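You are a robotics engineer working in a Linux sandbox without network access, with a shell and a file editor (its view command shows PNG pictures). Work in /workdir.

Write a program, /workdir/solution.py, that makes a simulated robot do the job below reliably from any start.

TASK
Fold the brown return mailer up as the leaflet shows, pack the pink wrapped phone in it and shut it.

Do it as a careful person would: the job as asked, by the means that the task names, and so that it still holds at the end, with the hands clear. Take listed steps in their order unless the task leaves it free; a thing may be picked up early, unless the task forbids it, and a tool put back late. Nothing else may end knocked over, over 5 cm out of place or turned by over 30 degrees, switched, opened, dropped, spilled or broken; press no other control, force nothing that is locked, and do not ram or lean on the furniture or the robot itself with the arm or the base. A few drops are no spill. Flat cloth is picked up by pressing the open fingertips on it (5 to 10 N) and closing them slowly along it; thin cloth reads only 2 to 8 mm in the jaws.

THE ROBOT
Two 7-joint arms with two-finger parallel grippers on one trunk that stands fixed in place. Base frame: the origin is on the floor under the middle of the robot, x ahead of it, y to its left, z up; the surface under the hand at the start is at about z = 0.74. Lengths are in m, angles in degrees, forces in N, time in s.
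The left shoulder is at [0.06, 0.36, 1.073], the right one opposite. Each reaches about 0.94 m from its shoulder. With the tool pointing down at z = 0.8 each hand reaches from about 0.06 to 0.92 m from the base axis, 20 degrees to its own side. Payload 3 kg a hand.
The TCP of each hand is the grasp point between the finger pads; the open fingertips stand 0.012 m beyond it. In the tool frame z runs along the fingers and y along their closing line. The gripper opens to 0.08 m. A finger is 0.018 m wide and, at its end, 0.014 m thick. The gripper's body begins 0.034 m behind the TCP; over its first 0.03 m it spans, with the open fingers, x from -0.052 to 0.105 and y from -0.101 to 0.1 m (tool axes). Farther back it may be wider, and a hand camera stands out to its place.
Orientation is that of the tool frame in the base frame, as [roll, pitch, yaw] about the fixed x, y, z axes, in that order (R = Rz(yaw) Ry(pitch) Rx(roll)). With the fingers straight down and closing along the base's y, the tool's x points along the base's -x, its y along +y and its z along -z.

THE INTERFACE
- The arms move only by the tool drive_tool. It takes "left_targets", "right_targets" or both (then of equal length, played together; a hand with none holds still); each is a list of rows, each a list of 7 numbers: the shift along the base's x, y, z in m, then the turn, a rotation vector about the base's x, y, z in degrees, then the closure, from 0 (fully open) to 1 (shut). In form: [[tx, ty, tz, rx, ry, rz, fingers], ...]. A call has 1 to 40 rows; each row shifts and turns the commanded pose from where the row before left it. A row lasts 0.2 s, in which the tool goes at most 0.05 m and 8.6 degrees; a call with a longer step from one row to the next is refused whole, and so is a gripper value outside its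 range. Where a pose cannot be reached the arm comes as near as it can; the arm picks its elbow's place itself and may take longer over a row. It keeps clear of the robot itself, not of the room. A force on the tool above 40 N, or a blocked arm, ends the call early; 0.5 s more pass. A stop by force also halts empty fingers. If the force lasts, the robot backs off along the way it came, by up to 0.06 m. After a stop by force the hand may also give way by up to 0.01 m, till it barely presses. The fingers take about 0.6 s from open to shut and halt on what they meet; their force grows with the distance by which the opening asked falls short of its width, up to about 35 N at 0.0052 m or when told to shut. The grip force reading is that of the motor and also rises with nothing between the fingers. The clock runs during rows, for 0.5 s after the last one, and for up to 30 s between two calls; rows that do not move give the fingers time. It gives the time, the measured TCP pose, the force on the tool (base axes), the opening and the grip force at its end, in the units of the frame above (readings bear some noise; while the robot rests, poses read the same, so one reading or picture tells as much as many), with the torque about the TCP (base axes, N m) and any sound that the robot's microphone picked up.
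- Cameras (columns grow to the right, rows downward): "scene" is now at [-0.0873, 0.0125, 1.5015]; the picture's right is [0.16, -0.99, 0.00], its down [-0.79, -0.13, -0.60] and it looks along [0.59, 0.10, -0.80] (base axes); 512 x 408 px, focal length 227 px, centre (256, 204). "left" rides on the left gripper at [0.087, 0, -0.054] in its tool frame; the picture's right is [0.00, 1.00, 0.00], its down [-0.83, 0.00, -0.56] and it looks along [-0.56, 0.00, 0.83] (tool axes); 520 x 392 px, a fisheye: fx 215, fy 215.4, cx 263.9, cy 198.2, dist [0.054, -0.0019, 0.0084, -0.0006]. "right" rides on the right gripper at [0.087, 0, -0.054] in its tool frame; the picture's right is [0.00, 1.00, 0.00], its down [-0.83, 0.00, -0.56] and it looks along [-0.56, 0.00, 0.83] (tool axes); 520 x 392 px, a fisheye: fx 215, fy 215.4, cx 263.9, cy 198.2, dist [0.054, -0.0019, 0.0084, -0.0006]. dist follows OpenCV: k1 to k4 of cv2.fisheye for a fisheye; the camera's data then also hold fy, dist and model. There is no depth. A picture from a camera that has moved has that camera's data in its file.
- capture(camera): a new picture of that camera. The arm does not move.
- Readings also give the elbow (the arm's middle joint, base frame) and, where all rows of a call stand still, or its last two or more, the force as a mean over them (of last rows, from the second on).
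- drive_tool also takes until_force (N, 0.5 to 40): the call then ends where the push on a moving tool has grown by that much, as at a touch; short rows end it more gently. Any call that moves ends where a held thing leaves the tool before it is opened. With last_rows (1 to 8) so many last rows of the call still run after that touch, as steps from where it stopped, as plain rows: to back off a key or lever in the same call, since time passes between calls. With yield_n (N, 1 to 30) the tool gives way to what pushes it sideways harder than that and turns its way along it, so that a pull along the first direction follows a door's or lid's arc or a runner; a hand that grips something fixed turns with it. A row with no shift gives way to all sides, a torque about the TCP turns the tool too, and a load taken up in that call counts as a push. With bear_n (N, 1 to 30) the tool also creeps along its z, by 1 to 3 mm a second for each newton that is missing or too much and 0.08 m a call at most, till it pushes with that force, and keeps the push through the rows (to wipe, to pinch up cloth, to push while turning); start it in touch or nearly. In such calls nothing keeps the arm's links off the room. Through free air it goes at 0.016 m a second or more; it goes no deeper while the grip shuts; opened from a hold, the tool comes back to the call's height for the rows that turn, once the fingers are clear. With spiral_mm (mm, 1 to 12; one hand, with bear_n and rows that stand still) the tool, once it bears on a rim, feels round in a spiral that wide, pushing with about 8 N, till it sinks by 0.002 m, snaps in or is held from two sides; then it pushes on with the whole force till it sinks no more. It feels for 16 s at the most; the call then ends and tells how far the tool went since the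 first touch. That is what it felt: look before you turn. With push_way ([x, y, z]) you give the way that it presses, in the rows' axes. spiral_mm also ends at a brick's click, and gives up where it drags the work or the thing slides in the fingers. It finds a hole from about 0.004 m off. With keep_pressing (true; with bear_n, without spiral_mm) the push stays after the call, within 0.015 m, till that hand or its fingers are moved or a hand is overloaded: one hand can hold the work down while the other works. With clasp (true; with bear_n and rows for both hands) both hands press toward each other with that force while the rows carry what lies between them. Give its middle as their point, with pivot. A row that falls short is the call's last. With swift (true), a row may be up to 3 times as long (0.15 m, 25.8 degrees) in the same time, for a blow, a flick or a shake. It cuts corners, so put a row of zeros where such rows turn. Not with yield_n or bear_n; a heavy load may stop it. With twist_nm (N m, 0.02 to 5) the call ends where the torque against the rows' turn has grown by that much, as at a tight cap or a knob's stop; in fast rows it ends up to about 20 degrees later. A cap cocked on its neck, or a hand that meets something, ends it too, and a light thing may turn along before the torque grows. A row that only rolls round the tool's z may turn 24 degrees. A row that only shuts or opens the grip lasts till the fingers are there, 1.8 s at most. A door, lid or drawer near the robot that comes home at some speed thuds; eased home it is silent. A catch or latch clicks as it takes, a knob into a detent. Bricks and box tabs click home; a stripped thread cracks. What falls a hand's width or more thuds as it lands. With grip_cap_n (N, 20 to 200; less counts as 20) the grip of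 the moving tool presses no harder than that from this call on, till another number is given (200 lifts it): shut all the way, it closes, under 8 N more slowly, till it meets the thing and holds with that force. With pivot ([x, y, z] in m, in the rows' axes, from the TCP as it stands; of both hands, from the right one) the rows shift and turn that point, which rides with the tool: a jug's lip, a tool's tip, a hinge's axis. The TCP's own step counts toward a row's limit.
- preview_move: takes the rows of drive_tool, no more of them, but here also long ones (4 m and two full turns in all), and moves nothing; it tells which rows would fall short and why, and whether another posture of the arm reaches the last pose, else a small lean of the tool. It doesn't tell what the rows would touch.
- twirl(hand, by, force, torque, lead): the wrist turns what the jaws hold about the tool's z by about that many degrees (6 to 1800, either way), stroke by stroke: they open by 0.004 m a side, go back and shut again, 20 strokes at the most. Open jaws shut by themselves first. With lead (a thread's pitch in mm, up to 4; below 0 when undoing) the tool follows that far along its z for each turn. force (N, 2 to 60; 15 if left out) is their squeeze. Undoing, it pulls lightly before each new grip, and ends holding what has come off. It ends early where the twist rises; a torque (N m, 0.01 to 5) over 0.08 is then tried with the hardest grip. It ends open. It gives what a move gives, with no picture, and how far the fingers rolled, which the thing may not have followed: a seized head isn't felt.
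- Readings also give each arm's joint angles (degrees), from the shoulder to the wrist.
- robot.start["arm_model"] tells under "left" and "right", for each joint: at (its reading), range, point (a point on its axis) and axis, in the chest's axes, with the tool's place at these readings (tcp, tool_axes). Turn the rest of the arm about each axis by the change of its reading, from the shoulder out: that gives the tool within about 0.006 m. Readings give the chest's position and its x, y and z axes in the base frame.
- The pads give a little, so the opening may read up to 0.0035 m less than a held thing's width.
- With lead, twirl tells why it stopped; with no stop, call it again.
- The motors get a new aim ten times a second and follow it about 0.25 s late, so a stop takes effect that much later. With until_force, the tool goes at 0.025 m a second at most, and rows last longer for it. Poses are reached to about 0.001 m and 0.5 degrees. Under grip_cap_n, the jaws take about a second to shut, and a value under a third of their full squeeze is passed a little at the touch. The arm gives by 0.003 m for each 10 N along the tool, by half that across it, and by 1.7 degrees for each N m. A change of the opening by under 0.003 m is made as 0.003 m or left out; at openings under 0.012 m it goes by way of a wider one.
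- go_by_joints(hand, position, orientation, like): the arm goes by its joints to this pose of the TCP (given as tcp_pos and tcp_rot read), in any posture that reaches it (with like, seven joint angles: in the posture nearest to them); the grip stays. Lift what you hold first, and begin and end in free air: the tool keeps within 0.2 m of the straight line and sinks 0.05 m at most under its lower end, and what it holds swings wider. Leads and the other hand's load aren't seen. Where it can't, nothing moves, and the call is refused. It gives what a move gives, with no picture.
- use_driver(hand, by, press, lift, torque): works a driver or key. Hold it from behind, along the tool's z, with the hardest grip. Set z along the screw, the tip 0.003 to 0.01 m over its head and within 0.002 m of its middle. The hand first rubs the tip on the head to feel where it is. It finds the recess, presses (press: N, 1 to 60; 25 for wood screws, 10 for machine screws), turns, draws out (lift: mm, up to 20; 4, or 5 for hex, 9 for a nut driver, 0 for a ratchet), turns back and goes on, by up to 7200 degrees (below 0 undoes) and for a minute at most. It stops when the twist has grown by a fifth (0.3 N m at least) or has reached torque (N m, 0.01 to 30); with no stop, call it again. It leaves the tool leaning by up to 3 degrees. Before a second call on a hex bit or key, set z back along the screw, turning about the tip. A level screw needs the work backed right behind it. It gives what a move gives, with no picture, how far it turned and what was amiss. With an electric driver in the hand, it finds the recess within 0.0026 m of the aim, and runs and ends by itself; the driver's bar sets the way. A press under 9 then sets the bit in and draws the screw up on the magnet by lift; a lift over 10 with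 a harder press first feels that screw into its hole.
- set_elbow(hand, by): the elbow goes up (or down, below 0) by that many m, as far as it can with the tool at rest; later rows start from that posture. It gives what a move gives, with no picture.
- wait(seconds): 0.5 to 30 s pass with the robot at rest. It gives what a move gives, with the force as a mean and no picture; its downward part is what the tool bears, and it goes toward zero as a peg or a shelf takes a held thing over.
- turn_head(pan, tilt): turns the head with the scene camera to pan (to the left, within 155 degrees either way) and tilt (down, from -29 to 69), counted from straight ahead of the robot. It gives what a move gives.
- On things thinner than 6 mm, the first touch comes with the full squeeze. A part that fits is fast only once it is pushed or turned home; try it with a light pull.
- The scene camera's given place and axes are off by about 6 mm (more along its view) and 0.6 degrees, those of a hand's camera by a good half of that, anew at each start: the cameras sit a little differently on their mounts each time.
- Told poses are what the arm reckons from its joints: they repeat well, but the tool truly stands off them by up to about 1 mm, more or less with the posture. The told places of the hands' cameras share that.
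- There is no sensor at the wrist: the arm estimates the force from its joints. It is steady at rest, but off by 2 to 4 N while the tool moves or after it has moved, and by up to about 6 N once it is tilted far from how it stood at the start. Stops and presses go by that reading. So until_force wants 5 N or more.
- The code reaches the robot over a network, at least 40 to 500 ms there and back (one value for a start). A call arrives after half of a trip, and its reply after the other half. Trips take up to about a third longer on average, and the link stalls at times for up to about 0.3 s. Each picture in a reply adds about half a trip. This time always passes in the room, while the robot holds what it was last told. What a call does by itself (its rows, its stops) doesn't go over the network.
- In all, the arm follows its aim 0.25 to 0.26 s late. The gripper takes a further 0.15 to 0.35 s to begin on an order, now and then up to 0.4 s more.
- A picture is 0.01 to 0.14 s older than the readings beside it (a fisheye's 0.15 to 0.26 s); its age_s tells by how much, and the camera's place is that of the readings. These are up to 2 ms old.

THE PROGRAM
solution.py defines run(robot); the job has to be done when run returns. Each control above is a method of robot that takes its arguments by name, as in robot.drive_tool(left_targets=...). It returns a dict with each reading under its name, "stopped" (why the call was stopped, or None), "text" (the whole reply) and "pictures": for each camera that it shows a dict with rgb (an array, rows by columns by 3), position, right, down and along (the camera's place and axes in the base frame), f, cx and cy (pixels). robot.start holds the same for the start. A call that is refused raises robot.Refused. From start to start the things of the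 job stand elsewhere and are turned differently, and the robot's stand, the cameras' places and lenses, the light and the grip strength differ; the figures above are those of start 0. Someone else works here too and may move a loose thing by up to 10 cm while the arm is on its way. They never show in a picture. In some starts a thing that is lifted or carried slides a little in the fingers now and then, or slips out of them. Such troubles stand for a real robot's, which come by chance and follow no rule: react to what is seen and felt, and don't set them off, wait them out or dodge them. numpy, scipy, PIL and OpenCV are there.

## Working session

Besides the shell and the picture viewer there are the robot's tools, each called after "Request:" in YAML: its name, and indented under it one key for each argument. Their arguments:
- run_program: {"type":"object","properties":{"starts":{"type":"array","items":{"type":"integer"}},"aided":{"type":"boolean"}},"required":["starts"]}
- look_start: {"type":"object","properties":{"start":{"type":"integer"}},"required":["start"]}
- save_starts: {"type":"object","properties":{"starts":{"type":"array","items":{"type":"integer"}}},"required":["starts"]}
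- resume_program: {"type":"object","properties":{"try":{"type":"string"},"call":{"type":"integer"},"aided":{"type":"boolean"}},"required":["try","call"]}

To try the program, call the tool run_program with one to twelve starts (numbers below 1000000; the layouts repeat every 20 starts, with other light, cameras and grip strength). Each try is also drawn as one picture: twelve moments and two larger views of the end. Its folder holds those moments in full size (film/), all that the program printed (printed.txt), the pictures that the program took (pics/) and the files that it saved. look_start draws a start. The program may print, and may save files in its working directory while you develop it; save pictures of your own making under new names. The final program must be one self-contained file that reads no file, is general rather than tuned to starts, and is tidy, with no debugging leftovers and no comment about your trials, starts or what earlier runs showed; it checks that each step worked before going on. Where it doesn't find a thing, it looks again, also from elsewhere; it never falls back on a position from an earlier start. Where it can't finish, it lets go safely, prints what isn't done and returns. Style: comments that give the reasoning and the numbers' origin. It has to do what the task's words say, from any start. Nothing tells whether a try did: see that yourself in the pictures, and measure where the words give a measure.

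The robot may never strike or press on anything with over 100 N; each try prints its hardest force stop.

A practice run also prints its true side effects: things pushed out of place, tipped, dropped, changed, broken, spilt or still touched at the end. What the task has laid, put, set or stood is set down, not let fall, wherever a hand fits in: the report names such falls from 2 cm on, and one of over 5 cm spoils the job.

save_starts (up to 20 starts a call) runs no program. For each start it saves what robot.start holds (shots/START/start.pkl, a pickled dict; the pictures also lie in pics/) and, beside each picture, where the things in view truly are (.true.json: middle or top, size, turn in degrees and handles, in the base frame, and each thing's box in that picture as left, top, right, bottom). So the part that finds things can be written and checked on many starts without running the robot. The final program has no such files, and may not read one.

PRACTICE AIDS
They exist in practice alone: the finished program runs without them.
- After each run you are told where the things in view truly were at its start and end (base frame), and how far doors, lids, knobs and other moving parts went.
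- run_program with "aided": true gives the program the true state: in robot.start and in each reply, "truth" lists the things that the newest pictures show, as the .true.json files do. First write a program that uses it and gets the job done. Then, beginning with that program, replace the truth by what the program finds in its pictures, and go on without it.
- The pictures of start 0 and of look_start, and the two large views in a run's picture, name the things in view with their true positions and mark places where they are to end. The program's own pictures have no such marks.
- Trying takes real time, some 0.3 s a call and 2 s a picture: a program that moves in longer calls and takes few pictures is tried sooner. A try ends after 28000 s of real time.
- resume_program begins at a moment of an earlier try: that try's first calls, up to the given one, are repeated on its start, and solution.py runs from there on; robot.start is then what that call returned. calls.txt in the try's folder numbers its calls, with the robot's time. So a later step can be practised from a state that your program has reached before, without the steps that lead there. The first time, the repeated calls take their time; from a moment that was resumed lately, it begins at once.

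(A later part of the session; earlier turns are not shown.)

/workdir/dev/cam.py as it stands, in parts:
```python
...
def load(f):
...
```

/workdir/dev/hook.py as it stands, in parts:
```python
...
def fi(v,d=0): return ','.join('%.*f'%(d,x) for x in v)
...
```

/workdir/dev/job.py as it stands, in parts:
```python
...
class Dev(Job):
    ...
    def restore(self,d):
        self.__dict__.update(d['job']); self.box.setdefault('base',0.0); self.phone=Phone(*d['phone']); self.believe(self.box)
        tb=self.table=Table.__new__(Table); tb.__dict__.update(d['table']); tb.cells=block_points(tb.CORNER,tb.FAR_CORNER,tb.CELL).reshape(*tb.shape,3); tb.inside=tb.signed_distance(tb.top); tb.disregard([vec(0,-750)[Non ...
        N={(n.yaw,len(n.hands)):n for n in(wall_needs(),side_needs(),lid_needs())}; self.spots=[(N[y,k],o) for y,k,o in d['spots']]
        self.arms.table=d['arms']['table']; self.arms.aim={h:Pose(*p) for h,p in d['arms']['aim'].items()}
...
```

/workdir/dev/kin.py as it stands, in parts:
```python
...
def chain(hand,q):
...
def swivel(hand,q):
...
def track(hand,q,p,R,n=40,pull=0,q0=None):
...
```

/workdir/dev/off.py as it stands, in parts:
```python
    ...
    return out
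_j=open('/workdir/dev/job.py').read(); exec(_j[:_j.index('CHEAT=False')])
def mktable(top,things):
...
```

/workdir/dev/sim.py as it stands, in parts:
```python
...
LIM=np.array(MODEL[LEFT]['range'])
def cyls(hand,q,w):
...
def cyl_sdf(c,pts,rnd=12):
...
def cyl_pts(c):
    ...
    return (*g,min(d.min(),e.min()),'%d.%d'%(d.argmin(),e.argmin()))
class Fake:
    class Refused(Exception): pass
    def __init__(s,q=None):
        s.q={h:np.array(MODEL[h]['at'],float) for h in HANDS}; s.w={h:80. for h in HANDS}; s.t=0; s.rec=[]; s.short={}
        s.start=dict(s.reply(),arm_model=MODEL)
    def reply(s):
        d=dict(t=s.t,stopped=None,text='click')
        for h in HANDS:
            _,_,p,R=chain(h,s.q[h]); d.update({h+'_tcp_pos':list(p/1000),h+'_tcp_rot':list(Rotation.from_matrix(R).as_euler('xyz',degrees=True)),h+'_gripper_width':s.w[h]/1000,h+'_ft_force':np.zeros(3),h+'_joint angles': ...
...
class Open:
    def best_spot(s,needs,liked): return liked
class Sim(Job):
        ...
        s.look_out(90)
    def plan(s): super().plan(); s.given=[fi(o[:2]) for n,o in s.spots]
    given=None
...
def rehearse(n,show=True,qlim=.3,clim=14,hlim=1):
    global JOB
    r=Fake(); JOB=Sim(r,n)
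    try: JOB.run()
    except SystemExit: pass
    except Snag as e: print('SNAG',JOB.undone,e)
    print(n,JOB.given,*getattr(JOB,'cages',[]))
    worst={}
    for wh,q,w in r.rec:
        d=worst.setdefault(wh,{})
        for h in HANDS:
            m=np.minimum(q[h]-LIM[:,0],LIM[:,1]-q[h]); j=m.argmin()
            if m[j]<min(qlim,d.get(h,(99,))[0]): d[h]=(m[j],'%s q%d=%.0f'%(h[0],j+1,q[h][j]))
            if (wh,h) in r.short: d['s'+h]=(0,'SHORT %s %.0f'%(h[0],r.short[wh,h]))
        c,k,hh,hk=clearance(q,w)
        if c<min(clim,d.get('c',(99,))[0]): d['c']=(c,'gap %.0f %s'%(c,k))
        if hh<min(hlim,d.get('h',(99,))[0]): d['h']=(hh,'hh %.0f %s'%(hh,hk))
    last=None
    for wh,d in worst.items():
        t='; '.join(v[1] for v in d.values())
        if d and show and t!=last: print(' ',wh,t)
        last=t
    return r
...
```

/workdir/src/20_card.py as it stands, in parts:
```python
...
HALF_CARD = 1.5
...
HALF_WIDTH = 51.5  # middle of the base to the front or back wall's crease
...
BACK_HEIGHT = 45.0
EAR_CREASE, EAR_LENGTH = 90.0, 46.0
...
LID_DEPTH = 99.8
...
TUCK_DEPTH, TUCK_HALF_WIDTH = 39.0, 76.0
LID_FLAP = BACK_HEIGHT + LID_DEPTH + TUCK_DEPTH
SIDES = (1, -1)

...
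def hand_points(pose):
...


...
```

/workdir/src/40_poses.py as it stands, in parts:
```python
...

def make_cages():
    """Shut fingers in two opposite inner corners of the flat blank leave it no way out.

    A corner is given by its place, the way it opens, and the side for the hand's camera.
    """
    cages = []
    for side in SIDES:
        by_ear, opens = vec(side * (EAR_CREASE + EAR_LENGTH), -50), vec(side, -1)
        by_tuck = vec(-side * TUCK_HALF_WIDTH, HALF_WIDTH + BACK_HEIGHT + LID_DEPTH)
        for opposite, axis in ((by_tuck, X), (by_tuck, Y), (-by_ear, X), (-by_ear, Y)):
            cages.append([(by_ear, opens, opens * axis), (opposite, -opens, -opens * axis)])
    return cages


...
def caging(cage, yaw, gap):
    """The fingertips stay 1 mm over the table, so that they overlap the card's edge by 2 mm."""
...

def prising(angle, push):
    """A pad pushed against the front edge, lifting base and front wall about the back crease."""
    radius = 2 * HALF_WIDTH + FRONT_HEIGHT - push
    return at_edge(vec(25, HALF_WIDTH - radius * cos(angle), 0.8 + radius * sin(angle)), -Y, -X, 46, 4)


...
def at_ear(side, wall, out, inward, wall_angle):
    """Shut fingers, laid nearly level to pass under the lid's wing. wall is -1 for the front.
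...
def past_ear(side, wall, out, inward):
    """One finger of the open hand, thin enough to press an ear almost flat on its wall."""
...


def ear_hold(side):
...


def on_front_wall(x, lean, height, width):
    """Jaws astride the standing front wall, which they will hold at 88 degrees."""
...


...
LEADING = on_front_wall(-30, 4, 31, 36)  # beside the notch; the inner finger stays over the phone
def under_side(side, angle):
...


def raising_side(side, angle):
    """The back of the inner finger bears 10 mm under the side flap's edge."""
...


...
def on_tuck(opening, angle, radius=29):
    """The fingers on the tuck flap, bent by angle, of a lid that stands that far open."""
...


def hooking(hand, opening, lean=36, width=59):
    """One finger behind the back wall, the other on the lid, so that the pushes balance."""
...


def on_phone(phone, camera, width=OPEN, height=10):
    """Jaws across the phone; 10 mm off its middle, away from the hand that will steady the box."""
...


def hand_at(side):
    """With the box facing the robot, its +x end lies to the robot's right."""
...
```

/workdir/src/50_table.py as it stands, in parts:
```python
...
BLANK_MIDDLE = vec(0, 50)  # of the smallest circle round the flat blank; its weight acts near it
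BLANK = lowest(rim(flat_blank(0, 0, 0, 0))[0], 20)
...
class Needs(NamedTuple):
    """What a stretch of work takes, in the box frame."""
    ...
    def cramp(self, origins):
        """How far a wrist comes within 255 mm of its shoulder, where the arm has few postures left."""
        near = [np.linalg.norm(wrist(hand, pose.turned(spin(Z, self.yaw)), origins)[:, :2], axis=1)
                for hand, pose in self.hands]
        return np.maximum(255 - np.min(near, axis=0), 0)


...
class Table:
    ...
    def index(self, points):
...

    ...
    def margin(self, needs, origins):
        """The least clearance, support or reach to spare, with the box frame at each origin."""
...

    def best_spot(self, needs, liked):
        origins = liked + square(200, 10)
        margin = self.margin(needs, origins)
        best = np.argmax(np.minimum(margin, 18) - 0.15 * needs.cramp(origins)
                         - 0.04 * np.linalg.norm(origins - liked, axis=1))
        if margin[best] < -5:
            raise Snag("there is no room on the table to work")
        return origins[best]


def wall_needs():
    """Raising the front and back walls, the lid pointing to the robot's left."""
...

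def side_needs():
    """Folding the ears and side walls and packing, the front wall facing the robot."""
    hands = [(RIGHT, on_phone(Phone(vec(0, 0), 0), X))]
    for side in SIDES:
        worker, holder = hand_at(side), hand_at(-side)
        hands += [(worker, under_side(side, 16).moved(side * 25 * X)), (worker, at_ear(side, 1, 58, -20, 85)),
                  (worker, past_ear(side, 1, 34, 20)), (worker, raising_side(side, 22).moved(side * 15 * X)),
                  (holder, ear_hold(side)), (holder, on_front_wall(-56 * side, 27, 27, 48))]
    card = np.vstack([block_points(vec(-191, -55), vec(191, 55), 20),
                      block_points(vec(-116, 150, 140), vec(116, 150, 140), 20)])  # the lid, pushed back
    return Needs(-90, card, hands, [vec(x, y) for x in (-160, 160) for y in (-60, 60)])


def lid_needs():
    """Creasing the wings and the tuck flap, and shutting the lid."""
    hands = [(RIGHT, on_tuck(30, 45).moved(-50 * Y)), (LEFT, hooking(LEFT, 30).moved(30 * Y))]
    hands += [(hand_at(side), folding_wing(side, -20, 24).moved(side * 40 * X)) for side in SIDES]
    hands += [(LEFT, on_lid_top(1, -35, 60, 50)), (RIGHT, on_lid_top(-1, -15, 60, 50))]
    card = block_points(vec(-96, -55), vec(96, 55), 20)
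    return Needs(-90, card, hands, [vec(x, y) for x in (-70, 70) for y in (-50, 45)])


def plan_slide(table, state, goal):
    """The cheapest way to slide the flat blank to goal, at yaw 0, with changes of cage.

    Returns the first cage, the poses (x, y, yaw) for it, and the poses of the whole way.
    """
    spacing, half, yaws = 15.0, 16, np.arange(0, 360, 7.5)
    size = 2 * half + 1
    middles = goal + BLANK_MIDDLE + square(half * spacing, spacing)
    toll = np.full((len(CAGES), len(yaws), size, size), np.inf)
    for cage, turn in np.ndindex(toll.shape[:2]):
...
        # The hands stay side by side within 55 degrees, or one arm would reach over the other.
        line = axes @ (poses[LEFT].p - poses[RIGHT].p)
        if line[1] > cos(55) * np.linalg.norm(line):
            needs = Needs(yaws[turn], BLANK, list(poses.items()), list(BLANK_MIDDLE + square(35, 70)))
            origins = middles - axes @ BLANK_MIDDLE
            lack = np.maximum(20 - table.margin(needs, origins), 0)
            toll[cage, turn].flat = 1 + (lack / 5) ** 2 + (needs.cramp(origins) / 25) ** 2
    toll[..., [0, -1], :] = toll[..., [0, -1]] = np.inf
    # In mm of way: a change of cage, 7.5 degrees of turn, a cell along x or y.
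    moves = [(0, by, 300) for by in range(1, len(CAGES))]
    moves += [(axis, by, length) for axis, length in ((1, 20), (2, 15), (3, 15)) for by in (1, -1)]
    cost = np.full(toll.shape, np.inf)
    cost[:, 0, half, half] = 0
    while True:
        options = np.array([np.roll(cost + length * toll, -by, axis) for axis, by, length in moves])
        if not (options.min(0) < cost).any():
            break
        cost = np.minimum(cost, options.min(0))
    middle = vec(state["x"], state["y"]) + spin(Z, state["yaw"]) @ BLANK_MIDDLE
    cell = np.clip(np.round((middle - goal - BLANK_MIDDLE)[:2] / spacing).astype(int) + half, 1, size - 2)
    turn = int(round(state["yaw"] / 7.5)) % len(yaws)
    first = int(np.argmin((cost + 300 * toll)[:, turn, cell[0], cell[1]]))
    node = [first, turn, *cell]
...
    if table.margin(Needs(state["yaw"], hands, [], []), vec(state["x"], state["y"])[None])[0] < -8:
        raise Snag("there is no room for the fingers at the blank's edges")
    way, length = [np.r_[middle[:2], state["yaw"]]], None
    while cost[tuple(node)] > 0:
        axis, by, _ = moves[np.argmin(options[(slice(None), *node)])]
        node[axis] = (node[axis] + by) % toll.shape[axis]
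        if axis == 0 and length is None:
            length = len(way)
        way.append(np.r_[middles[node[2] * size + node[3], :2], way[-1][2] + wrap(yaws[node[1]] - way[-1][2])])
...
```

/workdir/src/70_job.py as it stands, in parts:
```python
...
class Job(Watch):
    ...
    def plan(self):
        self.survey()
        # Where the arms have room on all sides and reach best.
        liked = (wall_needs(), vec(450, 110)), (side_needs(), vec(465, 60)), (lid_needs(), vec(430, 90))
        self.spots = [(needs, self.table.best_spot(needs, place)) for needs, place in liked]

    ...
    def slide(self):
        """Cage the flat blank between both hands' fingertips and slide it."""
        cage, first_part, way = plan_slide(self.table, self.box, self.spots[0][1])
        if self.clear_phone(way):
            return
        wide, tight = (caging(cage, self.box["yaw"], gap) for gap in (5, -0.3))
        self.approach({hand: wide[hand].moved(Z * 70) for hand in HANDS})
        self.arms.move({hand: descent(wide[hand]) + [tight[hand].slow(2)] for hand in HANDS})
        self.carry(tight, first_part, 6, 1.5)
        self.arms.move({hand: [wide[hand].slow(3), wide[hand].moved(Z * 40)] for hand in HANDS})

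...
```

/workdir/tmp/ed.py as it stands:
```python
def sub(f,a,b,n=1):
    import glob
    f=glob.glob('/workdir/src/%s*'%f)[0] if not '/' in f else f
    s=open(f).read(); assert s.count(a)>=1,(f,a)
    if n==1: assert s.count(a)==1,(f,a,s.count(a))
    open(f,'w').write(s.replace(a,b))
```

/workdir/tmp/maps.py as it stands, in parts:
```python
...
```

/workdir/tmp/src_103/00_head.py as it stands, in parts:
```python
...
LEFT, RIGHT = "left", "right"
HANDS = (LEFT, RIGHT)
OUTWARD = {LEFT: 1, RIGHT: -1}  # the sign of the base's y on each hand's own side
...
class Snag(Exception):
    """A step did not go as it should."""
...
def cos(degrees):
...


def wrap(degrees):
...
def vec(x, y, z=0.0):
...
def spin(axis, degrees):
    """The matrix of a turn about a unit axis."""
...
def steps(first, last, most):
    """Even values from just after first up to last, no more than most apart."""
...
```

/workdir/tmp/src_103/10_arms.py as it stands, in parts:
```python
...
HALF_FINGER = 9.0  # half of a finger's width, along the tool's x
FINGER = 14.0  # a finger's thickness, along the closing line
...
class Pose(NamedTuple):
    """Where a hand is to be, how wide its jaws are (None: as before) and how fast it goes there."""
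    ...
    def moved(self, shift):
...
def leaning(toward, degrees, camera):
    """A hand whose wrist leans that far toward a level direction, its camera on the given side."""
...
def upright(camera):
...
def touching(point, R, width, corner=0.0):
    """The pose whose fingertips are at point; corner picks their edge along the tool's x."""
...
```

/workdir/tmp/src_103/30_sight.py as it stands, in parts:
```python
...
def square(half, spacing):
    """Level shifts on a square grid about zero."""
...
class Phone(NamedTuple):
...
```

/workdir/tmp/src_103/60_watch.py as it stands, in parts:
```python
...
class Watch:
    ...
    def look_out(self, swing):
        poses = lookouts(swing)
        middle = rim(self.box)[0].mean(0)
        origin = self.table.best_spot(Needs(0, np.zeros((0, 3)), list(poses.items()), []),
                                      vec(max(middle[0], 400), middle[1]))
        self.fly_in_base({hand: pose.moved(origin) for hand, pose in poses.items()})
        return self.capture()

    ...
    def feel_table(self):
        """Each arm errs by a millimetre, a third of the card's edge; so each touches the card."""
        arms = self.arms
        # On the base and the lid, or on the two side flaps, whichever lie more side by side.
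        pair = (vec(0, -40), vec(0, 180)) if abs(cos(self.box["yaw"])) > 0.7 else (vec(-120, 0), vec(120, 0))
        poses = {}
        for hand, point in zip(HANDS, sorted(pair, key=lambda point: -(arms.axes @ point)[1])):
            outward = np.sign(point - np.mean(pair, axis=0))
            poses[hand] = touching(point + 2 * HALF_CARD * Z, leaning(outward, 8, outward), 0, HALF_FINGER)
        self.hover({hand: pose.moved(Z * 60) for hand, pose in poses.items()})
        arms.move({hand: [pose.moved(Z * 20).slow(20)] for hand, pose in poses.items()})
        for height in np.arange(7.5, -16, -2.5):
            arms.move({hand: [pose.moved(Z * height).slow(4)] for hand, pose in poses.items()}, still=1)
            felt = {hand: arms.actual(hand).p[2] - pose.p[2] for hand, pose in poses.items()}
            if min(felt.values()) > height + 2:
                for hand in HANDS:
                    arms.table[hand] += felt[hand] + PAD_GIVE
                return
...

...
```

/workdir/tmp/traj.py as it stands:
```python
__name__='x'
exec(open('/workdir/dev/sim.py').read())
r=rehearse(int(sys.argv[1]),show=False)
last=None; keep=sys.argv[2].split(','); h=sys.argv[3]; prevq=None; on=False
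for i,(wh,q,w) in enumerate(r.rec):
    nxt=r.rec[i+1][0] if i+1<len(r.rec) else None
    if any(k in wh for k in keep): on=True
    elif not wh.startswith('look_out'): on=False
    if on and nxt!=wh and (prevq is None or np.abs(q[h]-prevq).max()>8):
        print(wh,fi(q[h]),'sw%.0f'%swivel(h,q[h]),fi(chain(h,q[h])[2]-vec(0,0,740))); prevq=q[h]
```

```bash
cd /workdir; cat > tmp/ev3.py <<'P'
exec(open('/workdir/dev/sim.py').read().split("class Fake")[0])
def own(h,q):
    c,p=cyls(h,q,80); P,A,_,_=chain(h,q); sh=(P[0]-120*A[1],P[0]+120*A[1],55)
    return min(cyl_sdf(sh,cyl_pts(c[i])).min() for i in(0,1))
def ik(h,pose,sw,q):
    for s in steps(swivel(h,q),sw,6):
        def res(q): _,_,pc,Rc=chain(h,q); return np.r_[pc-pose.p,200*(Rc-pose.R).ravel(),1*wrap(swivel(h,q)-s)]
        o=least_squares(res,q,bounds=(LIM+[.5,-.5]).T,max_nfev=40); q=o.x
    return q,o.cost
if __name__=='__main__':
  for z in(13,80,220):
    print('z',z,'   swing 0 10 20 30 42')
    for d in(260,275,290,305,320,335,350,380):
        pose=Pose(vec(60,360,740+z)+d*(spin(Z,-22)@X),upright(Y),0); q=track(LEFT,[10,-30,0,150,0,50,-80],pose.p,pose.R); out=[]
        for sw in(0,10,20,30,42):
            q,c=ik(LEFT,pose,sw,q); out.append('%3.0f(q1 %4.0f q2 %3.0f q4 %3.0f q6 %3.0f)%s'%(own(LEFT,q),q[0],q[1],q[3],q[5],'!' if c>1 else ' '))
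        print(d,d-88,*out)
P
python3 tmp/ev3.py
```

```text
z 13    swing 0 10 20 30 42
260 172 153(q1 -120 q2 -20 q4 162 q6   6)! 152(q1 -120 q2 -19 q4 162 q6   6)! 151(q1 -120 q2 -19 q4 163 q6   6)! 149(q1 -121 q2 -19 q4 163 q6   5)! 147(q1 -121 q2 -18 q4 163 q6   5)!
275 187 112(q1   22 q2  17 q4 173 q6 -10)  114(q1    9 q2  20 q4 167 q6 -10)  121(q1   -7 q2  27 q4 160 q6 -18)  114(q1  -20 q2  35 q4 159 q6 -28)  112(q1  -25 q2  40 q4 159 q6 -32)!
290 202 124(q1   22 q2  17 q4 171 q6  -8)  136(q1   16 q2  20 q4 164 q6  -8)! 154(q1   -6 q2  29 q4 154 q6 -19)  137(q1  -19 q2  36 q4 155 q6 -28)  133(q1  -24 q2  40 q4 155 q6 -32)!
305 217 136(q1   22 q2  17 q4 168 q6  -6)  146(q1   20 q2  19 q4 164 q6  -6)! 184(q1   -5 q2  31 q4 149 q6 -20)  160(q1  -18 q2  37 q4 151 q6 -28)  154(q1  -23 q2  41 q4 152 q6 -32)!
320 232 148(q1   22 q2  18 q4 166 q6  -4)  156(q1   23 q2  19 q4 164 q6  -4)! 156(q1   19 q2  20 q4 163 q6  -6)! 182(q1  -17 q2  38 q4 147 q6 -29)  175(q1  -21 q2  42 q4 148 q6 -32)!
335 247 160(q1   22 q2  18 q4 164 q6  -2)  166(q1   25 q2  19 q4 162 q6  -2)! 166(q1   23 q2  20 q4 162 q6  -3)! 166(q1   19 q2  21 q4 161 q6  -5)! 197(q1  -20 q2  42 q4 144 q6 -32)!
350 262 156(q1   18 q2  19 q4 161 q6  -0)  115(q1  -17 q2  24 q4 154 q6  10)   95(q1  -36 q2  29 q4 153 q6  19)   86(q1  -48 q2  37 q4 152 q6  28)   81(q1  -58 q2  47 q4 152 q6  39) 
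380 292 195(q1   22 q2  21 q4 156 q6   3)  134(q1  -13 q2  25 q4 151 q6  11)  116(q1  -32 q2  31 q4 149 q6  20)  108(q1  -44 q2  38 q4 148 q6  29)  104(q1  -54 q2  48 q4 148 q6  39) 
z 80    swing 0 10 20 30 42
260 172  29(q1  -47 q2 -12 q4 173 q6  14)!  28(q1  -53 q2  -9 q4 173 q6  11)!  27(q1  -69 q2  -5 q4 173 q6   6)!  93(q1 -123 q2  -3 q4 173 q6   1)!  93(q1 -123 q2  -3 q4 173 q6   1)!
275 187  29(q1  -42 q2  -9 q4 173 q6  12)!  29(q1  -44 q2  -7 q4 173 q6  10)!  29(q1  -47 q2  -5 q4 173 q6   9)! -14(q1   90 q2 -29 q4 171 q6  30)  -14(q1   90 q2 -41 q4 170 q6  41) 
290 202  45(q1  -29 q2  -5 q4 173 q6  10)!   4(q1   89 q2 -10 q4 172 q6  14)   -4(q1   95 q2 -20 q4 169 q6  22)   -3(q1   95 q2 -30 q4 168 q6  31)   -0(q1   93 q2 -41 q4 167 q6  42) 
305 217 115(q1   22 q2  -2 q4 172 q6  10)   17(q1   99 q2 -10 q4 170 q6  14)   11(q1  100 q2 -20 q4 167 q6  22)   12(q1   99 q2 -30 q4 166 q6  31)   15(q1   97 q2 -42 q4 165 q6  42) 
320 232 128(q1   21 q2  -0 q4 170 q6  11)   30(q1  109 q2 -10 q4 167 q6  15)   27(q1  106 q2 -20 q4 165 q6  23)   28(q1  103 q2 -30 q4 163 q6  31)   30(q1  100 q2 -42 q4 162 q6  42) 
335 247 143(q1   22 q2   1 q4 167 q6  11)   47(q1  -62 q2  10 q4 165 q6  16)   41(q1  -69 q2  20 q4 162 q6  23)   41(q1  -73 q2  30 q4 161 q6  32)   42(q1  -77 q2  42 q4 160 q6  43) 
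350 262 156(q1   22 q2   3 q4 165 q6  12)   59(q1  -53 q2  11 q4 162 q6  16)   53(q1  -64 q2  21 q4 160 q6  24)   53(q1  -70 q2  31 q4 159 q6  32)   54(q1  -73 q2  42 q4 157 q6  43) 
380 292 181(q1   22 q2   6 q4 159 q6  14)   87(q1  -39 q2  12 q4 158 q6  18)   78(q1  -55 q2  22 q4 155 q6  25)   77(q1  -63 q2  31 q4 154 q6  33)   78(q1  -68 q2  43 q4 152 q6  44) 
z 220    swing 0 10 20 30 42
260 172 109(q1   22 q2 -44 q4 173 q6  52)! 104(q1   35 q2 -45 q4 173 q6  53)!  89(q1   45 q2 -48 q4 173 q6  56)!  72(q1   52 q2 -53 q4 173 q6  59)!  53(q1   59 q2 -59 q4 173 q6  64)!
275 187 109(q1   22 q2 -42 q4 173 q6  49)! 105(q1   33 q2 -43 q4 173 q6  50)!  93(q1   42 q2 -46 q4 173 q6  52)   77(q1   51 q2 -49 q4 173 q6  55)   57(q1   61 q2 -56 q4 172 q6  62) 
290 202 116(q1   22 q2 -39 q4 172 q6  47)  114(q1   34 q2 -40 q4 172 q6  47)  101(q1   45 q2 -42 q4 171 q6  50)   83(q1   55 q2 -46 q4 170 q6  54)   60(q1   65 q2 -53 q4 169 q6  61) 
305 217 129(q1   22 q2 -35 q4 170 q6  45)  126(q1   35 q2 -36 q4 170 q6  46)  110(q1   47 q2 -39 q4 169 q6  49)   88(q1   58 q2 -44 q4 168 q6  53)   62(q1   68 q2 -51 q4 167 q6  60) 
320 232 142(q1   22 q2 -31 q4 167 q6  44)  136(q1   37 q2 -33 q4 167 q6  45)  117(q1   51 q2 -36 q4 166 q6  48)   92(q1   62 q2 -41 q4 165 q6  52)   66(q1   72 q2 -49 q4 164 q6  59) 
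335 247 154(q1   22 q2 -28 q4 165 q6  43)  146(q1   39 q2 -29 q4 165 q6  44)  125(q1   54 q2 -33 q4 164 q6  47)   96(q1   66 q2 -39 q4 163 q6  52)   72(q1   76 q2 -48 q4 161 q6  59) 
350 262 166(q1   22 q2 -25 q4 162 q6  42)  156(q1   42 q2 -26 q4 162 q6  44)  130(q1   58 q2 -31 q4 161 q6  47)  100(q1   70 q2 -37 q4 160 q6  51)   79(q1   79 q2 -46 q4 159 q6  59) 
380 292 190(q1   22 q2 -19 q4 157 q6  42)  174(q1   48 q2 -21 q4 157 q6  43)  136(q1   66 q2 -27 q4 156 q6  46)  111(q1   78 q2 -34 q4 155 q6  51)   96(q1   87 q2 -44 q4 154 q6  58) 
```

```bash
cd /workdir; export OMP_NUM_THREADS=1; python3 - <<'P'
exec(open('tmp/ed.py').read())
sub('dev/sim.py',"class Fake:","""def own(h,q):
    c,p=cyls(h,q,80); P,A,_,_=chain(h,q)
    if np.linalg.norm(P[4]-P[0])>330: return 99
    sh=(P[0]-120*A[1],P[0]+120*A[1],55)
    return min(cyl_sdf(sh,cyl_pts(c[i])).min() for i in(0,1))
class Fake:""")
sub('dev/sim.py',"            if (wh,h) in r.short:","""            o=own(h,q[h])
            if o<min(36,d.get('o'+h,(99,))[0]): d['o'+h]=(o,'OWN %s %.0f'%(h[0],o))
            if (wh,h) in r.short:""")
sub('50',"(needs.cramp(origins) / 25) ** 2","(needs.cramp(origins) / 6) ** 2")
P
(python3 dev/sim.py "range(0,20,2)" > tmp/s0.txt &  python3 dev/sim.py "range(1,20,2)" > tmp/s1.txt; wait); cat tmp/s0.txt tmp/s1.txt | grep -v "^  t" | cut -c1-200 | awk '/^[0-9]/{print;next} /OWN|SHORT|RESET|SNAG/{print}'
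```

```text
0 ['460,110', '485,140', '430,90'] 4:14/12>460,110,0 park 675,-175,180 4:14/12>460,110,0
2 ['410,110', '445,90', '370,120'] 0:23/38>403,320,-8 park 576,-231,180 0:23/38>403,320,-8 4:19/17>410,110,0
  look_out:5 OWN l 18
  hover:2<fold_side:8 OWN l 35
  bring:8 OWN l 28
4 ['460,110', '475,140', '430,90'] 4:15/13>460,110,0 park 702,-173,150 4:15/13>460,110,0
6 ['450,110', '465,150', '430,90'] 2:9/25>389,66,-68 park 627,-190,210 2:9/25>389,66,-68 0:12/18>443,35,-8 4:10/8>450,110,0
  hover:2<slide:6 SHORT r 3
8 ['460,110', '465,130', '430,90'] 0:11/15>468,140,-8 park 664,-153,180 0:11/15>468,140,-8 4:8/6>460,110,0
  look_out:5 OWN l 18
  hover:2<feel_table:9 SHORT l 9
  feel_table:10 OWN l 35
10 ['430,110', '435,60', '400,90'] 4:11/9>430,110,0 park 596,-256,270 4:11/9>430,110,0
  look_out:5 OWN l 3
  hover:2<feel_table:9 SHORT l 2; OWN l 6
  feel_table:10 OWN l 8
  fold_ears:17 OWN l 25
  fold_ears:20 OWN l 29
  fold_ears:23 OWN l 33
  hover:2<fold_side:8 OWN l 35
12 ['470,110', '465,60', '430,90'] 0:15/13>470,110,0 park 344,-162,300 0:15/13>470,110,0
  look_out:5 OWN l 23
  slide:9 OWN l 35
14 ['400,110', '405,90', '370,90'] 5:15/57>372,320,-120 park 610,-192,180 5:15/57>372,320,-120 3:8/44>350,295,-90 0:22/38>393,335,-8 4:20/18>400,110,0
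  look_out:5 OWN l 19
  hover:2<fold_ears:9 OWN l 31
  fold_ears:17 OWN l -1
  fold_ears:20 OWN l 2
  fold_ears:23 OWN l 7
  fold_ears:25 OWN l 35
  fold_ears:30 OWN l 10
16 ['450,110', '465,130', '430,90'] 4:17/15>450,110,0 park 349,-146,270 4:17/15>450,110,0
18 ['520,180', '455,260', '460,140'] 0:13/41>630,65,90 4:14/30>587,15,8 0:20/18>520,180,0
1 ['460,110', '465,60', '430,90'] 0:14/36>525,25,90 park 649,-258,150 0:14/36>525,25,90 5:26/24>460,110,0
3 ['460,110', '465,190', '430,100'] 0:9/12>468,125,-8 park 662,-94,180 0:9/12>468,125,-8 4:7/5>460,110,0
5 ['450,110', '465,70', '430,90'] 2:9/33>389,66,-68 park 618,-253,180 2:9/33>389,66,-68 1:15/26>428,-25,-8 4:15/13>450,110,0
  hover:2<slide:6 SHORT r 22
  roll_over:22<fold_side:27 SHORT l 2
7 ['450,110', '465,140', '410,90'] 0:10/13>443,80,-8 park 628,-180,270 0:10/13>443,80,-8 4:7/5>450,110,0
  look_out:5 OWN l 32
9 ['450,110', '465,90', '430,90'] 4:13/50>458,60,188 park 626,-237,180 4:13/50>458,60,188 1:16/39>515,10,90 4:27/25>450,110,0
  look_out:5 SHORT r 12
  hover:2<slide:6 SHORT r 9
11 ['450,110', '465,60', '430,90'] 0:6/15>443,-10,-8 park 643,-263,150 0:6/15>443,-10,-8 4:13/11>450,110,0
13 ['460,110', '475,90', '430,90'] 0:15/24>468,215,-8 park 360,-184,270 0:15/24>468,215,-8 4:13/11>460,110,0
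  straighten_back:9<fold_side:26 SHORT r 5
15 ['490,150', '525,120', '440,110'] 4:19/17>490,150,0 park 798,-152,150 4:19/17>490,150,0
17 ['450,110', '465,90', '430,90'] 0:6/11>458,65,-8 park 669,-214,150 0:6/11>458,65,-8 4:9/7>450,110,0
19 ['420,110', '445,110', '370,90'] 1:30/46>398,320,-8 park 606,-234,300 1:30/46>398,320,-8 4:20/18>420,110,0
  look_out:5 OWN l 17
  feel_table:10 OWN l 20
```

```bash
cd /workdir; export OMP_NUM_THREADS=1; cat > /tmp/e.py <<'P'
exec(open('tmp/ed.py').read())
s=open('src/40_poses.py').read()
a=s.index('def make_cages'); b=s.index('def prising')
s=s[:a]+'''# Shut fingers in two opposite inner corners of the flat blank leave it no way out. A corner, next
# to an ear or to the tuck flap, is given by its place and the way that it opens.
CAGES = [[(vec(side * (EAR_CREASE + EAR_LENGTH), -50), vec(side, -1)), (vec(-side * x, y), vec(-side, 1))]
         for side in SIDES for x, y in ((EAR_CREASE + EAR_LENGTH, 50), (TUCK_HALF_WIDTH, TUCK_CREASE))]
SQUARE_WAYS = (X, Y, -X, -Y)


def corners_of(cage, yaw):
    """Which hand takes which corner."""
    return dict(zip(HANDS, sorted(cage, key=lambda corner: -(spin(Z, yaw) @ corner[0])[1])))


def in_corner(corner, camera, gap):
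    """The fingertips stay 1 mm over the table, so that they overlap the card's edge by 2 mm."""
    (point, opens), R = corner, upright(camera)
    return touching(point + opens * (np.abs(R @ (HALF_FINGER, FINGER, 0)) + gap) + Z, R, 0)


'''+s[b:]
open('src/40_poses.py','w').write(s)
sub('20','SIDES = (1, -1)','TUCK_CREASE = HALF_WIDTH + BACK_HEIGHT + LID_DEPTH  # in the flat blank\nSIDES = (1, -1)')
sub('50','''        axes, poses = spin(Z, yaws[turn]), caging(CAGES[cage], yaws[turn], 5)
        # The hands stay side by side within 55 degrees, or one arm would reach over the other.
        line = axes @ (poses[LEFT].p - poses[RIGHT].p)
        if line[1] > cos(55) * np.linalg.norm(line):
            needs = Needs(yaws[turn], BLANK, list(poses.items()), list(BLANK_MIDDLE + square(35, 70)))
            origins = middles - axes @ BLANK_MIDDLE
''','''        axes = spin(Z, yaws[turn])
        line = axes @ (CAGES[cage][0][0] - CAGES[cage][1][0])
        # The hands stay side by side within 65 degrees, or one arm would reach over the other.
        if abs(line[1]) > cos(65) * np.linalg.norm(line):
            needs, origins = cage_needs(CAGES[cage], yaws[turn]), middles - axes @ BLANK_MIDDLE
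''')
sub('50','def plan_slide(','''def cage_needs(cage, yaw):
    """Sliding the flat blank, whichever way round the hands are."""
    hands = [(hand, in_corner(corner, camera, 5)) for hand, corner in corners_of(cage, yaw).items() for camera in SQUARE_WAYS]
    return Needs(yaw, BLANK, hands, list(BLANK_MIDDLE + square(35, 70)))


def plan_slide(''')
sub('50','''    hands = np.vstack([hand_points(pose) for pose in caging(CAGES[first], state["yaw"], 5).values()])
''','''    hands = np.vstack([hand_points(pose) for _, pose in cage_needs(CAGES[first], state["yaw"]).hands])
''')
sub('70','''        wide, tight = (caging(cage, self.box["yaw"], gap) for gap in (5, -0.3))
''','''        # Halfway through the turn the cameras face outward, which is the middle of the wrists' range.
        halfway, wide, tight = spin(Z, first_part[[0, -1], 2].mean()), {}, {}
        for hand, corner in corners_of(cage, self.box["yaw"]).items():
            camera = max(SQUARE_WAYS, key=lambda way: OUTWARD[hand] * (halfway @ way)[1])
            wide[hand], tight[hand] = in_corner(corner, camera, 5), in_corner(corner, camera, -0.3)
''')
sub('dev/sim.py',"d['o'+h]=(o,'OWN %s %.0f'%(h[0],o))","d['o'+h]=(o,'OWN %s %.0f @%s'%(h[0],o,fi(chain(h,q[h])[2])))")
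P
python3 /tmp/e.py; python3 tmp/maps.py "[2,10,14,19]"; (python3 dev/sim.py "range(0,20,2)" ONLY=True > tmp/s0.txt &  python3 dev/sim.py "range(1,20,2)" ONLY=True > tmp/s1.txt; wait); cat tmp/s0.txt tmp/s1.txt | grep -v "^  t" | cut -c1-200 | sed -E 's/ [0-9]:[^ ]+ park [^ ]+//'
```

```text
0 ['460,110', '485,140', '430,90'] 3:14/12>460,110,0
2 ['410,110', '445,90', '370,120'] 1:16/30>406,264,-22 3:18/16>410,110,0
4 ['460,110', '475,140', '430,90'] 3:15/13>460,110,0
6 ['450,110', '465,150', '430,90'] 0:22/28>443,35,-8 3:10/8>450,110,0
8 ['460,110', '465,130', '430,90'] 1:14/17>447,97,-15 3:7/5>460,110,0
  look_out:5 OWN l 18 @383,266,873
  hover:2<feel_table:9 SHORT l 9
  feel_table:10 OWN l 35 @383,266,803
10 ['430,110', '435,60', '400,90'] 3:11/9>430,110,0
  look_out:5 OWN l 3 @343,252,873
  hover:2<feel_table:9 SHORT l 2; OWN l 6 @345,252,853
  feel_table:10 OWN l 8 @345,252,804
12 ['470,110', '465,60', '430,90'] 0:5/14>502,52,-15 3:13/11>470,110,0
14 ['400,110', '405,90', '370,90'] 2:23/56>367,398,-105 1:18/35>411,294,-22 3:21/19>400,110,0
16 ['450,110', '465,130', '430,90'] 3:17/15>450,110,0
18 ['520,180', '455,260', '460,140'] 3:15/44>532,78,255 1:33/31>520,180,360
1 ['460,110', '465,60', '430,90'] 0:15/36>510,3,82 3:25/23>460,110,0
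3 ['460,110', '465,190', '430,100'] 1:7/12>456,129,-22 3:9/7>460,110,0
5 ['450,110', '465,70', '430,90'] 0:24/36>398,-10,-8 3:16/14>450,110,0
7 ['450,110', '465,140', '410,90'] 1:7/13>401,129,-22 3:10/8>450,110,0
9 ['450,110', '465,90', '430,90'] 3:11/40>395,130,232 0:22/31>437,7,345 3:13/11>450,110,360
11 ['450,110', '465,60', '430,90'] 1:13/15>437,112,-15 3:6/4>450,110,0
13 ['460,110', '475,90', '430,90'] 1:12/24>471,219,-22 3:16/14>460,110,0
15 ['490,150', '525,120', '440,110'] 3:19/17>490,150,0
17 ['450,110', '465,90', '430,90'] 3:10/8>450,110,0
19 ['420,110', '445,110', '370,90'] 0:23/32>398,5,-8 3:13/11>420,110,0
  look_out:5 OWN l 17 @333,194,873
  feel_table:10 OWN l 20 @332,194,804
```

View /workdir/tmp/m.png

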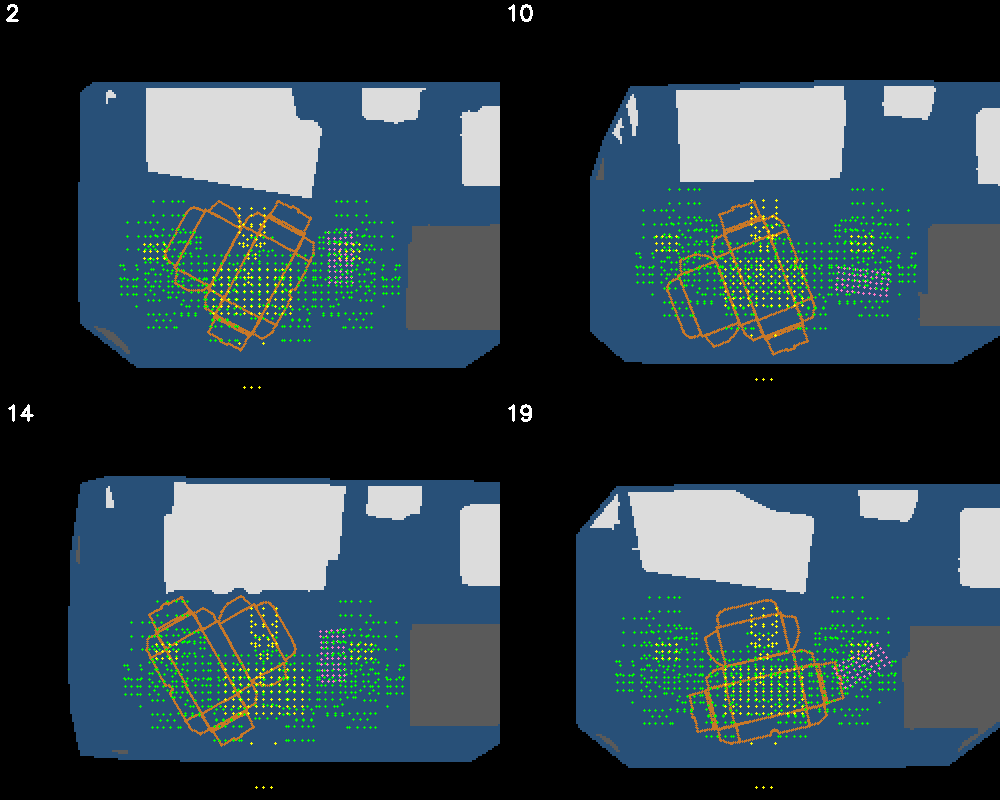

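```bash
cd /workdir; export OMP_NUM_THREADS=1; cat > tmp/sp.py <<'P'
exec(open('/workdir/dev/off.py').read())
TABLES=pickle.load(open('/workdir/tmp/tables.pkl','rb'))
def sn(yaw):
    n=side_needs(); h=list(n.hands)
    for side in SIDES: h+=[(hand_at(side),at_ear(side,-1,58,-16,85)),(hand_at(side),past_ear(side,-1,34,20))]
    return n._replace(yaw=yaw,hands=h)
for k in (14,10,2,19):
    tb=mktable(*TABLES[k][:2]); o=vec(465,60)+square(260,10)
    for name,f,yaws in(('side',sn,(-83,-90,-97,-104)),('lid',lambda y:lid_needs()._replace(yaw=y),(-90,-100))):
      for yaw in yaws:
        n=f(yaw); m=tb.margin(n,o); c=n.cramp(o); out=[]
        for lim in(5,15):
          for lo,hi in((-200,40),(40,140),(140,320)):
            ok=(m>lim)&(o[:,1]>lo)&(o[:,1]<=hi)
            if ok.any(): i=np.flatnonzero(ok)[np.argmin(c[ok]+.001*np.abs(o[ok,1]-90))]; out.append('%s m%.0f c%.0f'%(fi(o[i,:2]),m[i],c[i]))
            else: out.append('-')
        print(k,name,yaw,' | '.join(out))
P
python3 tmp/sp.py
```

```text
14 side -83 - | 445,100 m7 c61 | 395,160 m7 c81 | - | 435,90 m18 c72 | -
14 side -90 - | 425,140 m9 c28 | 415,320 m10 c23 | - | 415,140 m18 c37 | 405,320 m20 c33
14 side -97 - | 395,120 m10 c35 | 445,170 m15 c0 | - | 385,130 m16 c47 | 435,270 m25 c0
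14 side -104 - | 375,140 m7 c41 | 425,200 m15 c0 | - | 355,130 m16 c59 | 425,210 m18 c0
14 lid -90 355,40 m14 c0 | 355,90 m14 c0 | 355,150 m14 c0 | 365,40 m24 c0 | 365,90 m24 c0 | 365,150 m24 c0
14 lid -100 355,40 m16 c0 | 345,90 m6 c0 | 345,150 m6 c0 | 355,40 m16 c0 | 355,90 m16 c0 | 355,150 m16 c0
10 side -83 465,20 m10 c46 | 465,60 m15 c48 | 425,290 m7 c44 | - | 455,50 m18 c57 | 405,320 m17 c53
10 side -90 445,40 m10 c30 | 455,120 m10 c6 | 445,310 m14 c0 | 435,40 m20 c40 | 445,120 m18 c15 | 435,310 m20 c8
10 side -97 415,40 m11 c68 | 445,130 m15 c0 | 445,150 m25 c0 | - | 445,140 m18 c0 | 445,150 m25 c0
10 side -104 395,40 m10 c84 | 395,140 m15 c23 | 425,160 m15 c0 | - | 385,140 m25 c31 | 425,170 m18 c0
10 lid -90 355,40 m14 c0 | 355,90 m14 c0 | 355,150 m14 c0 | 365,40 m24 c0 | 365,90 m24 c0 | 365,150 m24 c0
10 lid -100 355,40 m16 c0 | 345,90 m6 c0 | 345,150 m6 c0 | 355,40 m16 c0 | 355,90 m16 c0 | 355,150 m16 c0
2 side -83 - | 475,110 m10 c32 | - | - | 465,100 m16 c43 | -
2 side -90 - | 465,120 m7 c0 | 465,150 m11 c0 | - | 455,140 m18 c0 | 455,150 m18 c1
2 side -97 - | 435,140 m10 c1 | 445,180 m10 c0 | - | 425,130 m20 c10 | 435,300 m16 c0
2 side -104 - | 405,140 m14 c16 | 425,210 m10 c0 | - | 395,140 m22 c23 | 425,240 m18 c0
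2 lid -90 355,40 m14 c0 | 355,90 m14 c0 | 355,150 m14 c0 | 365,40 m20 c0 | 365,90 m18 c0 | 365,150 m24 c0
2 lid -100 355,40 m16 c0 | 345,90 m6 c0 | 345,150 m6 c0 | 355,40 m16 c0 | 355,90 m16 c0 | 355,150 m16 c0
19 side -83 - | 485,130 m8 c17 | 465,150 m9 c28 | - | 475,110 m17 c32 | -
19 side -90 - | 465,120 m10 c0 | 465,150 m11 c0 | - | 455,140 m20 c0 | 455,150 m20 c1
19 side -97 - | 435,140 m11 c1 | 445,180 m10 c0 | - | 425,130 m20 c10 | 435,290 m18 c0
19 side -104 - | 415,140 m10 c8 | 425,210 m10 c0 | - | 395,140 m25 c23 | 425,250 m18 c0
19 lid -90 355,40 m14 c0 | 355,90 m14 c0 | 355,150 m14 c0 | 365,40 m24 c0 | 365,90 m24 c0 | 365,150 m24 c0
19 lid -100 355,40 m15 c0 | 345,90 m6 c0 | 345,150 m6 c0 | 405,40 m18 c0 | 355,90 m16 c0 | 355,150 m16 c0
```

```bash
cd /workdir; export OMP_NUM_THREADS=1; cat > /tmp/e.py <<'P'
exec(open('tmp/ed.py').read())
sub('50','''        """How far a wrist comes within 255 mm of its shoulder, where the arm has few postures left."""''',
'''        """How far a wrist comes within 255 mm of its shoulder; at about 235 it would meet it."""''')
sub('50','''    def best_spot(self, needs, liked):
        origins = liked + square(200, 10)
        margin = self.margin(needs, origins)
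        best = np.argmax(np.minimum(margin, 18) - 0.15 * needs.cramp(origins)
                         - 0.04 * np.linalg.norm(origins - liked, axis=1))
        if margin[best] < -5:
            raise Snag("there is no room on the table to work")
        return origins[best]
''','''    def best_spot(self, choices, liked, reach=200):
        """The needs and the origin that leave most room; at a tie, the first choice, near liked."""
        origins = liked + square(reach, 10)
        margin = np.array([self.margin(needs, origins) for needs in choices])
        toll = [0.4 * needs.cramp(origins) + 2 * rank for rank, needs in enumerate(choices)]
        merit = np.minimum(margin, 18) - toll - 0.04 * np.linalg.norm(origins - liked, axis=1)
        choice, place = np.unravel_index(merit.argmax(), merit.shape)
        if margin[choice, place] < -5:
            raise Snag("there is no room on the table to work")
        return choices[choice], origins[place]
''')
sub('50','''def side_needs():
    """Folding the ears and side walls and packing, the front wall facing the robot."""
    hands = [(RIGHT, on_phone(Phone(vec(0, 0), 0), X))]
''','''def side_needs(yaw):
    """Folding the ears and side walls and packing, the front wall facing the robot."""
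    hands = [(RIGHT, on_phone(Phone(vec(0, 0), 0), X)), (LEFT, LEADING)]
''')
sub('50','''        hands += [(worker, under_side(side, 16).moved(side * 25 * X)), (worker, at_ear(side, 1, 58, -20, 85)),
                  (worker, past_ear(side, 1, 34, 20)), (worker, raising_side(side, 22).moved(side * 15 * X)),
                  (holder, ear_hold(side)), (holder, on_front_wall(-56 * side, 27, 27, 48))]
''','''        hands += [(worker, under_side(side, 16).moved(side * 25 * X)), (worker, raising_side(side, 22).moved(side * 15 * X)),
                  (holder, ear_hold(side)), (holder, on_front_wall(-56 * side, 27, 27, 48))]
        for wall in (-1, 1):
            hands += [(worker, at_ear(side, wall, 58, -18, 85)), (worker, past_ear(side, wall, 34, 20))]
''')
sub('50','return Needs(-90, card, hands, [vec(x, y) for x in (-160, 160)','return Needs(yaw, card, hands, [vec(x, y) for x in (-160, 160)')
sub('50','''    hands = [(RIGHT, on_tuck(30, 45).moved(-50 * Y)), (LEFT, hooking(LEFT, 30).moved(30 * Y))]''','''    hands = [(LEFT, LEADING), (RIGHT, on_tuck(30, 45).moved(-50 * Y)), (LEFT, hooking(LEFT, 30).moved(30 * Y))]''')
sub('50','def cage_needs(','''def touch_needs(yaw):
    """The ways in which both hands can touch the flat blank, side by side."""
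    choices = []
    for pair in (((0, -40), (0, 180)), ((-120, 0), (120, 0)), ((-120, 0), (60, 160)), ((120, 0), (-60, 160)),
                 ((-115, -70), (115, 70)), ((115, -70), (-115, 70))):
        left, right = sorted((vec(*point, 2 * HALF_CARD) for point in pair), key=lambda point: -(spin(Z, yaw) @ point)[1])
        line = (left - right) / np.linalg.norm(left - right)
        if (spin(Z, yaw) @ line)[1] > cos(60):
            hands = [(hand, touching(point, leaning(way, 8, way), 0, HALF_FINGER))
                     for hand, point, way in ((LEFT, left, line), (RIGHT, right, -line))]
            choices.append(Needs(yaw, np.zeros((0, 3)), hands, []))
    return choices


def cage_needs(''')
sub('60','''        origin = self.table.best_spot(Needs(0, np.zeros((0, 3)), list(poses.items()), []),
                                      vec(max(middle[0], 400), middle[1]))''','''        _, origin = self.table.best_spot([Needs(0, np.zeros((0, 3)), list(poses.items()), [])],
                                         vec(max(middle[0], 400), middle[1]))''')
sub('60','''        # On the base and the lid, or on the two side flaps, whichever lie more side by side.
        pair = (vec(0, -40), vec(0, 180)) if abs(cos(self.box["yaw"])) > 0.7 else (vec(-120, 0), vec(120, 0))
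        poses = {}
        for hand, point in zip(HANDS, sorted(pair, key=lambda point: -(arms.axes @ point)[1])):
            outward = np.sign(point - np.mean(pair, axis=0))
            poses[hand] = touching(point + 2 * HALF_CARD * Z, leaning(outward, 8, outward), 0, HALF_FINGER)
''','''        poses = dict(self.table.best_spot(touch_needs(self.box["yaw"]), arms.origin, 0)[0].hands)
''')
sub('70','''        liked = (wall_needs(), vec(450, 110)), (side_needs(), vec(465, 60)), (lid_needs(), vec(430, 90))
        self.spots = [(needs, self.table.best_spot(needs, place)) for needs, place in liked]''','''        self.spots = [self.table.best_spot([wall_needs()], vec(450, 110)),
                      self.table.best_spot([side_needs(-90), side_needs(-97)], vec(465, 60)),
                      self.table.best_spot([lid_needs()], vec(430, 90))]''')
sub('dev/job.py',"for n in(wall_needs(),side_needs(),lid_needs())}; self.spots=[(N[y,k],o) for y,k,o in d['spots']]","for n in()}; S=d['spots']; self.spots=[(f(y),o) for f,(y,k,o) in zip((lambda y:wall_needs(),side_needs,lambda y:lid_needs())[3-len(S):],S)]")
sub('dev/sim.py',"s.given=[fi(o[:2]) for n,o in s.spots]","s.given=[fi([*o[:2],n.yaw]) for n,o in s.spots]")
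P
python3 /tmp/e.py; grep -n -A6 "^def square" src/30_sight.py; (python3 dev/sim.py "range(0,20,2)" > tmp/s0.txt 2>&1 &  python3 dev/sim.py "range(1,20,2)" > tmp/s1.txt 2>&1; wait); cat tmp/s0.txt tmp/s1.txt | grep -v "^  t" | cut -c1-200 | sed -E 's/ [0-9]:[^ ]+ park [^ ]+//' | awk '/^[0-9]/{print;next} /OWN|SHORT|RESET|SNAG|Error|gap [-0-7] |gap -/{print}'
```

```text
147:def square(half, spacing):
148-    """Level shifts on a square grid about zero."""
149-    line = np.arange(-half, half + 1e-6, spacing)
150-    return np.array([vec(x, y) for x in line for y in line])
151-
152-
153-def search(views, state, shifts, turns):
0 ['460,110,0', '485,140,-90', '430,90,-90'] 3:14/12>460,110,0
2 ['410,110,0', '455,140,-90', '360,70,-90'] 1:16/30>406,264,-22 3:18/16>410,110,0
  hover:2<fold_side:8 OWN l 35 @392,232,888
4 ['460,110,0', '475,140,-90', '430,90,-90'] 3:15/13>460,110,0
6 ['450,110,0', '465,150,-90', '430,90,-90'] 0:22/28>443,35,-8 3:10/8>450,110,0
8 ['460,110,0', '465,130,-90', '430,90,-90'] 1:14/17>447,97,-15 3:7/5>460,110,0
10 ['430,110,0', '465,150,-97', '400,90,-90'] 3:11/9>430,110,0
  hover:2<slide:10 SHORT r 5
12 ['470,110,0', '485,60,-90', '430,90,-90'] 0:5/14>502,52,-15 3:13/11>470,110,0
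14 ['400,110,0', '445,180,-97', '370,80,-90'] 2:23/56>367,398,-105 1:18/35>411,294,-22 3:21/19>400,110,0
16 ['450,110,0', '465,130,-90', '430,90,-90'] 3:17/15>450,110,0
18 ['520,180,0', '465,260,-90', '460,140,-90'] 3:15/44>532,78,255 1:33/31>520,180,360
1 ['460,110,0', '485,60,-90', '430,90,-90'] 0:15/36>510,3,82 3:25/23>460,110,0
3 ['460,110,0', '465,190,-90', '430,100,-90'] 1:7/12>456,129,-22 3:9/7>460,110,0
5 ['450,110,0', '475,90,-90', '430,90,-90'] 0:24/36>398,-10,-8 3:16/14>450,110,0
  straighten_back:9<fold_side:26 SHORT r 5
7 ['450,110,0', '465,140,-90', '410,90,-90'] 1:7/13>401,129,-22 3:10/8>450,110,0
9 ['450,110,0', '475,90,-90', '430,90,-90'] 3:11/40>395,130,232 0:22/31>437,7,345 3:13/11>450,110,360
  straighten_back:9<fold_side:26 SHORT r 5
11 ['450,110,0', '475,80,-90', '430,90,-90'] 1:13/15>437,112,-15 3:6/4>450,110,0
13 ['460,110,0', '475,90,-90', '430,90,-90'] 1:12/24>471,219,-22 3:16/14>460,110,0
  straighten_back:9<fold_side:26 SHORT r 5
15 ['490,150,0', '525,120,-90', '440,110,-90'] 3:19/17>490,150,0
17 ['450,110,0', '475,90,-90', '430,90,-90'] 3:10/8>450,110,0
  straighten_back:9<fold_side:26 SHORT r 5
19 ['420,110,0', '455,140,-90', '370,80,-90'] 0:23/32>398,5,-8 3:13/11>420,110,0
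  hover:2<fold_side:8 OWN l 35 @392,232,888
```

```bash
cd /workdir; export OMP_NUM_THREADS=1; awk '/^[0-9]/{p=($1==5||$1==10||$1==14)} p' tmp/s1.txt tmp/s0.txt | cut -c1-160; python3 tmp/traj.py 5 straighten_back right 2>&1 | tail -42 | awk 'NR%3==0' | cut -c1-150
```

```text
5 ['450,110,0', '475,90,-90', '430,90,-90'] 0:24/36>398,-10,-8 park 588,-233,180 0:24/36>398,-10,-8 3:16/14>450,110,0
  straighten_back:9<fold_side:26 SHORT r 5
  t882 116
10 ['430,110,0', '465,150,-97', '400,90,-90'] 3:11/9>430,110,0 park 576,-216,270 3:11/9>430,110,0
  hover:2<slide:10 SHORT r 5
  t827 105
14 ['400,110,0', '445,180,-97', '370,80,-90'] 2:23/56>367,398,-105 park 590,-152,180 2:23/56>367,398,-105 1:18/35>411,294,-22 3:21/19>400,110,0
  t908 113
straighten_back:9<fold_side:26 -55,0,84,139,15,37,-73 sw0 491,-112,212
```

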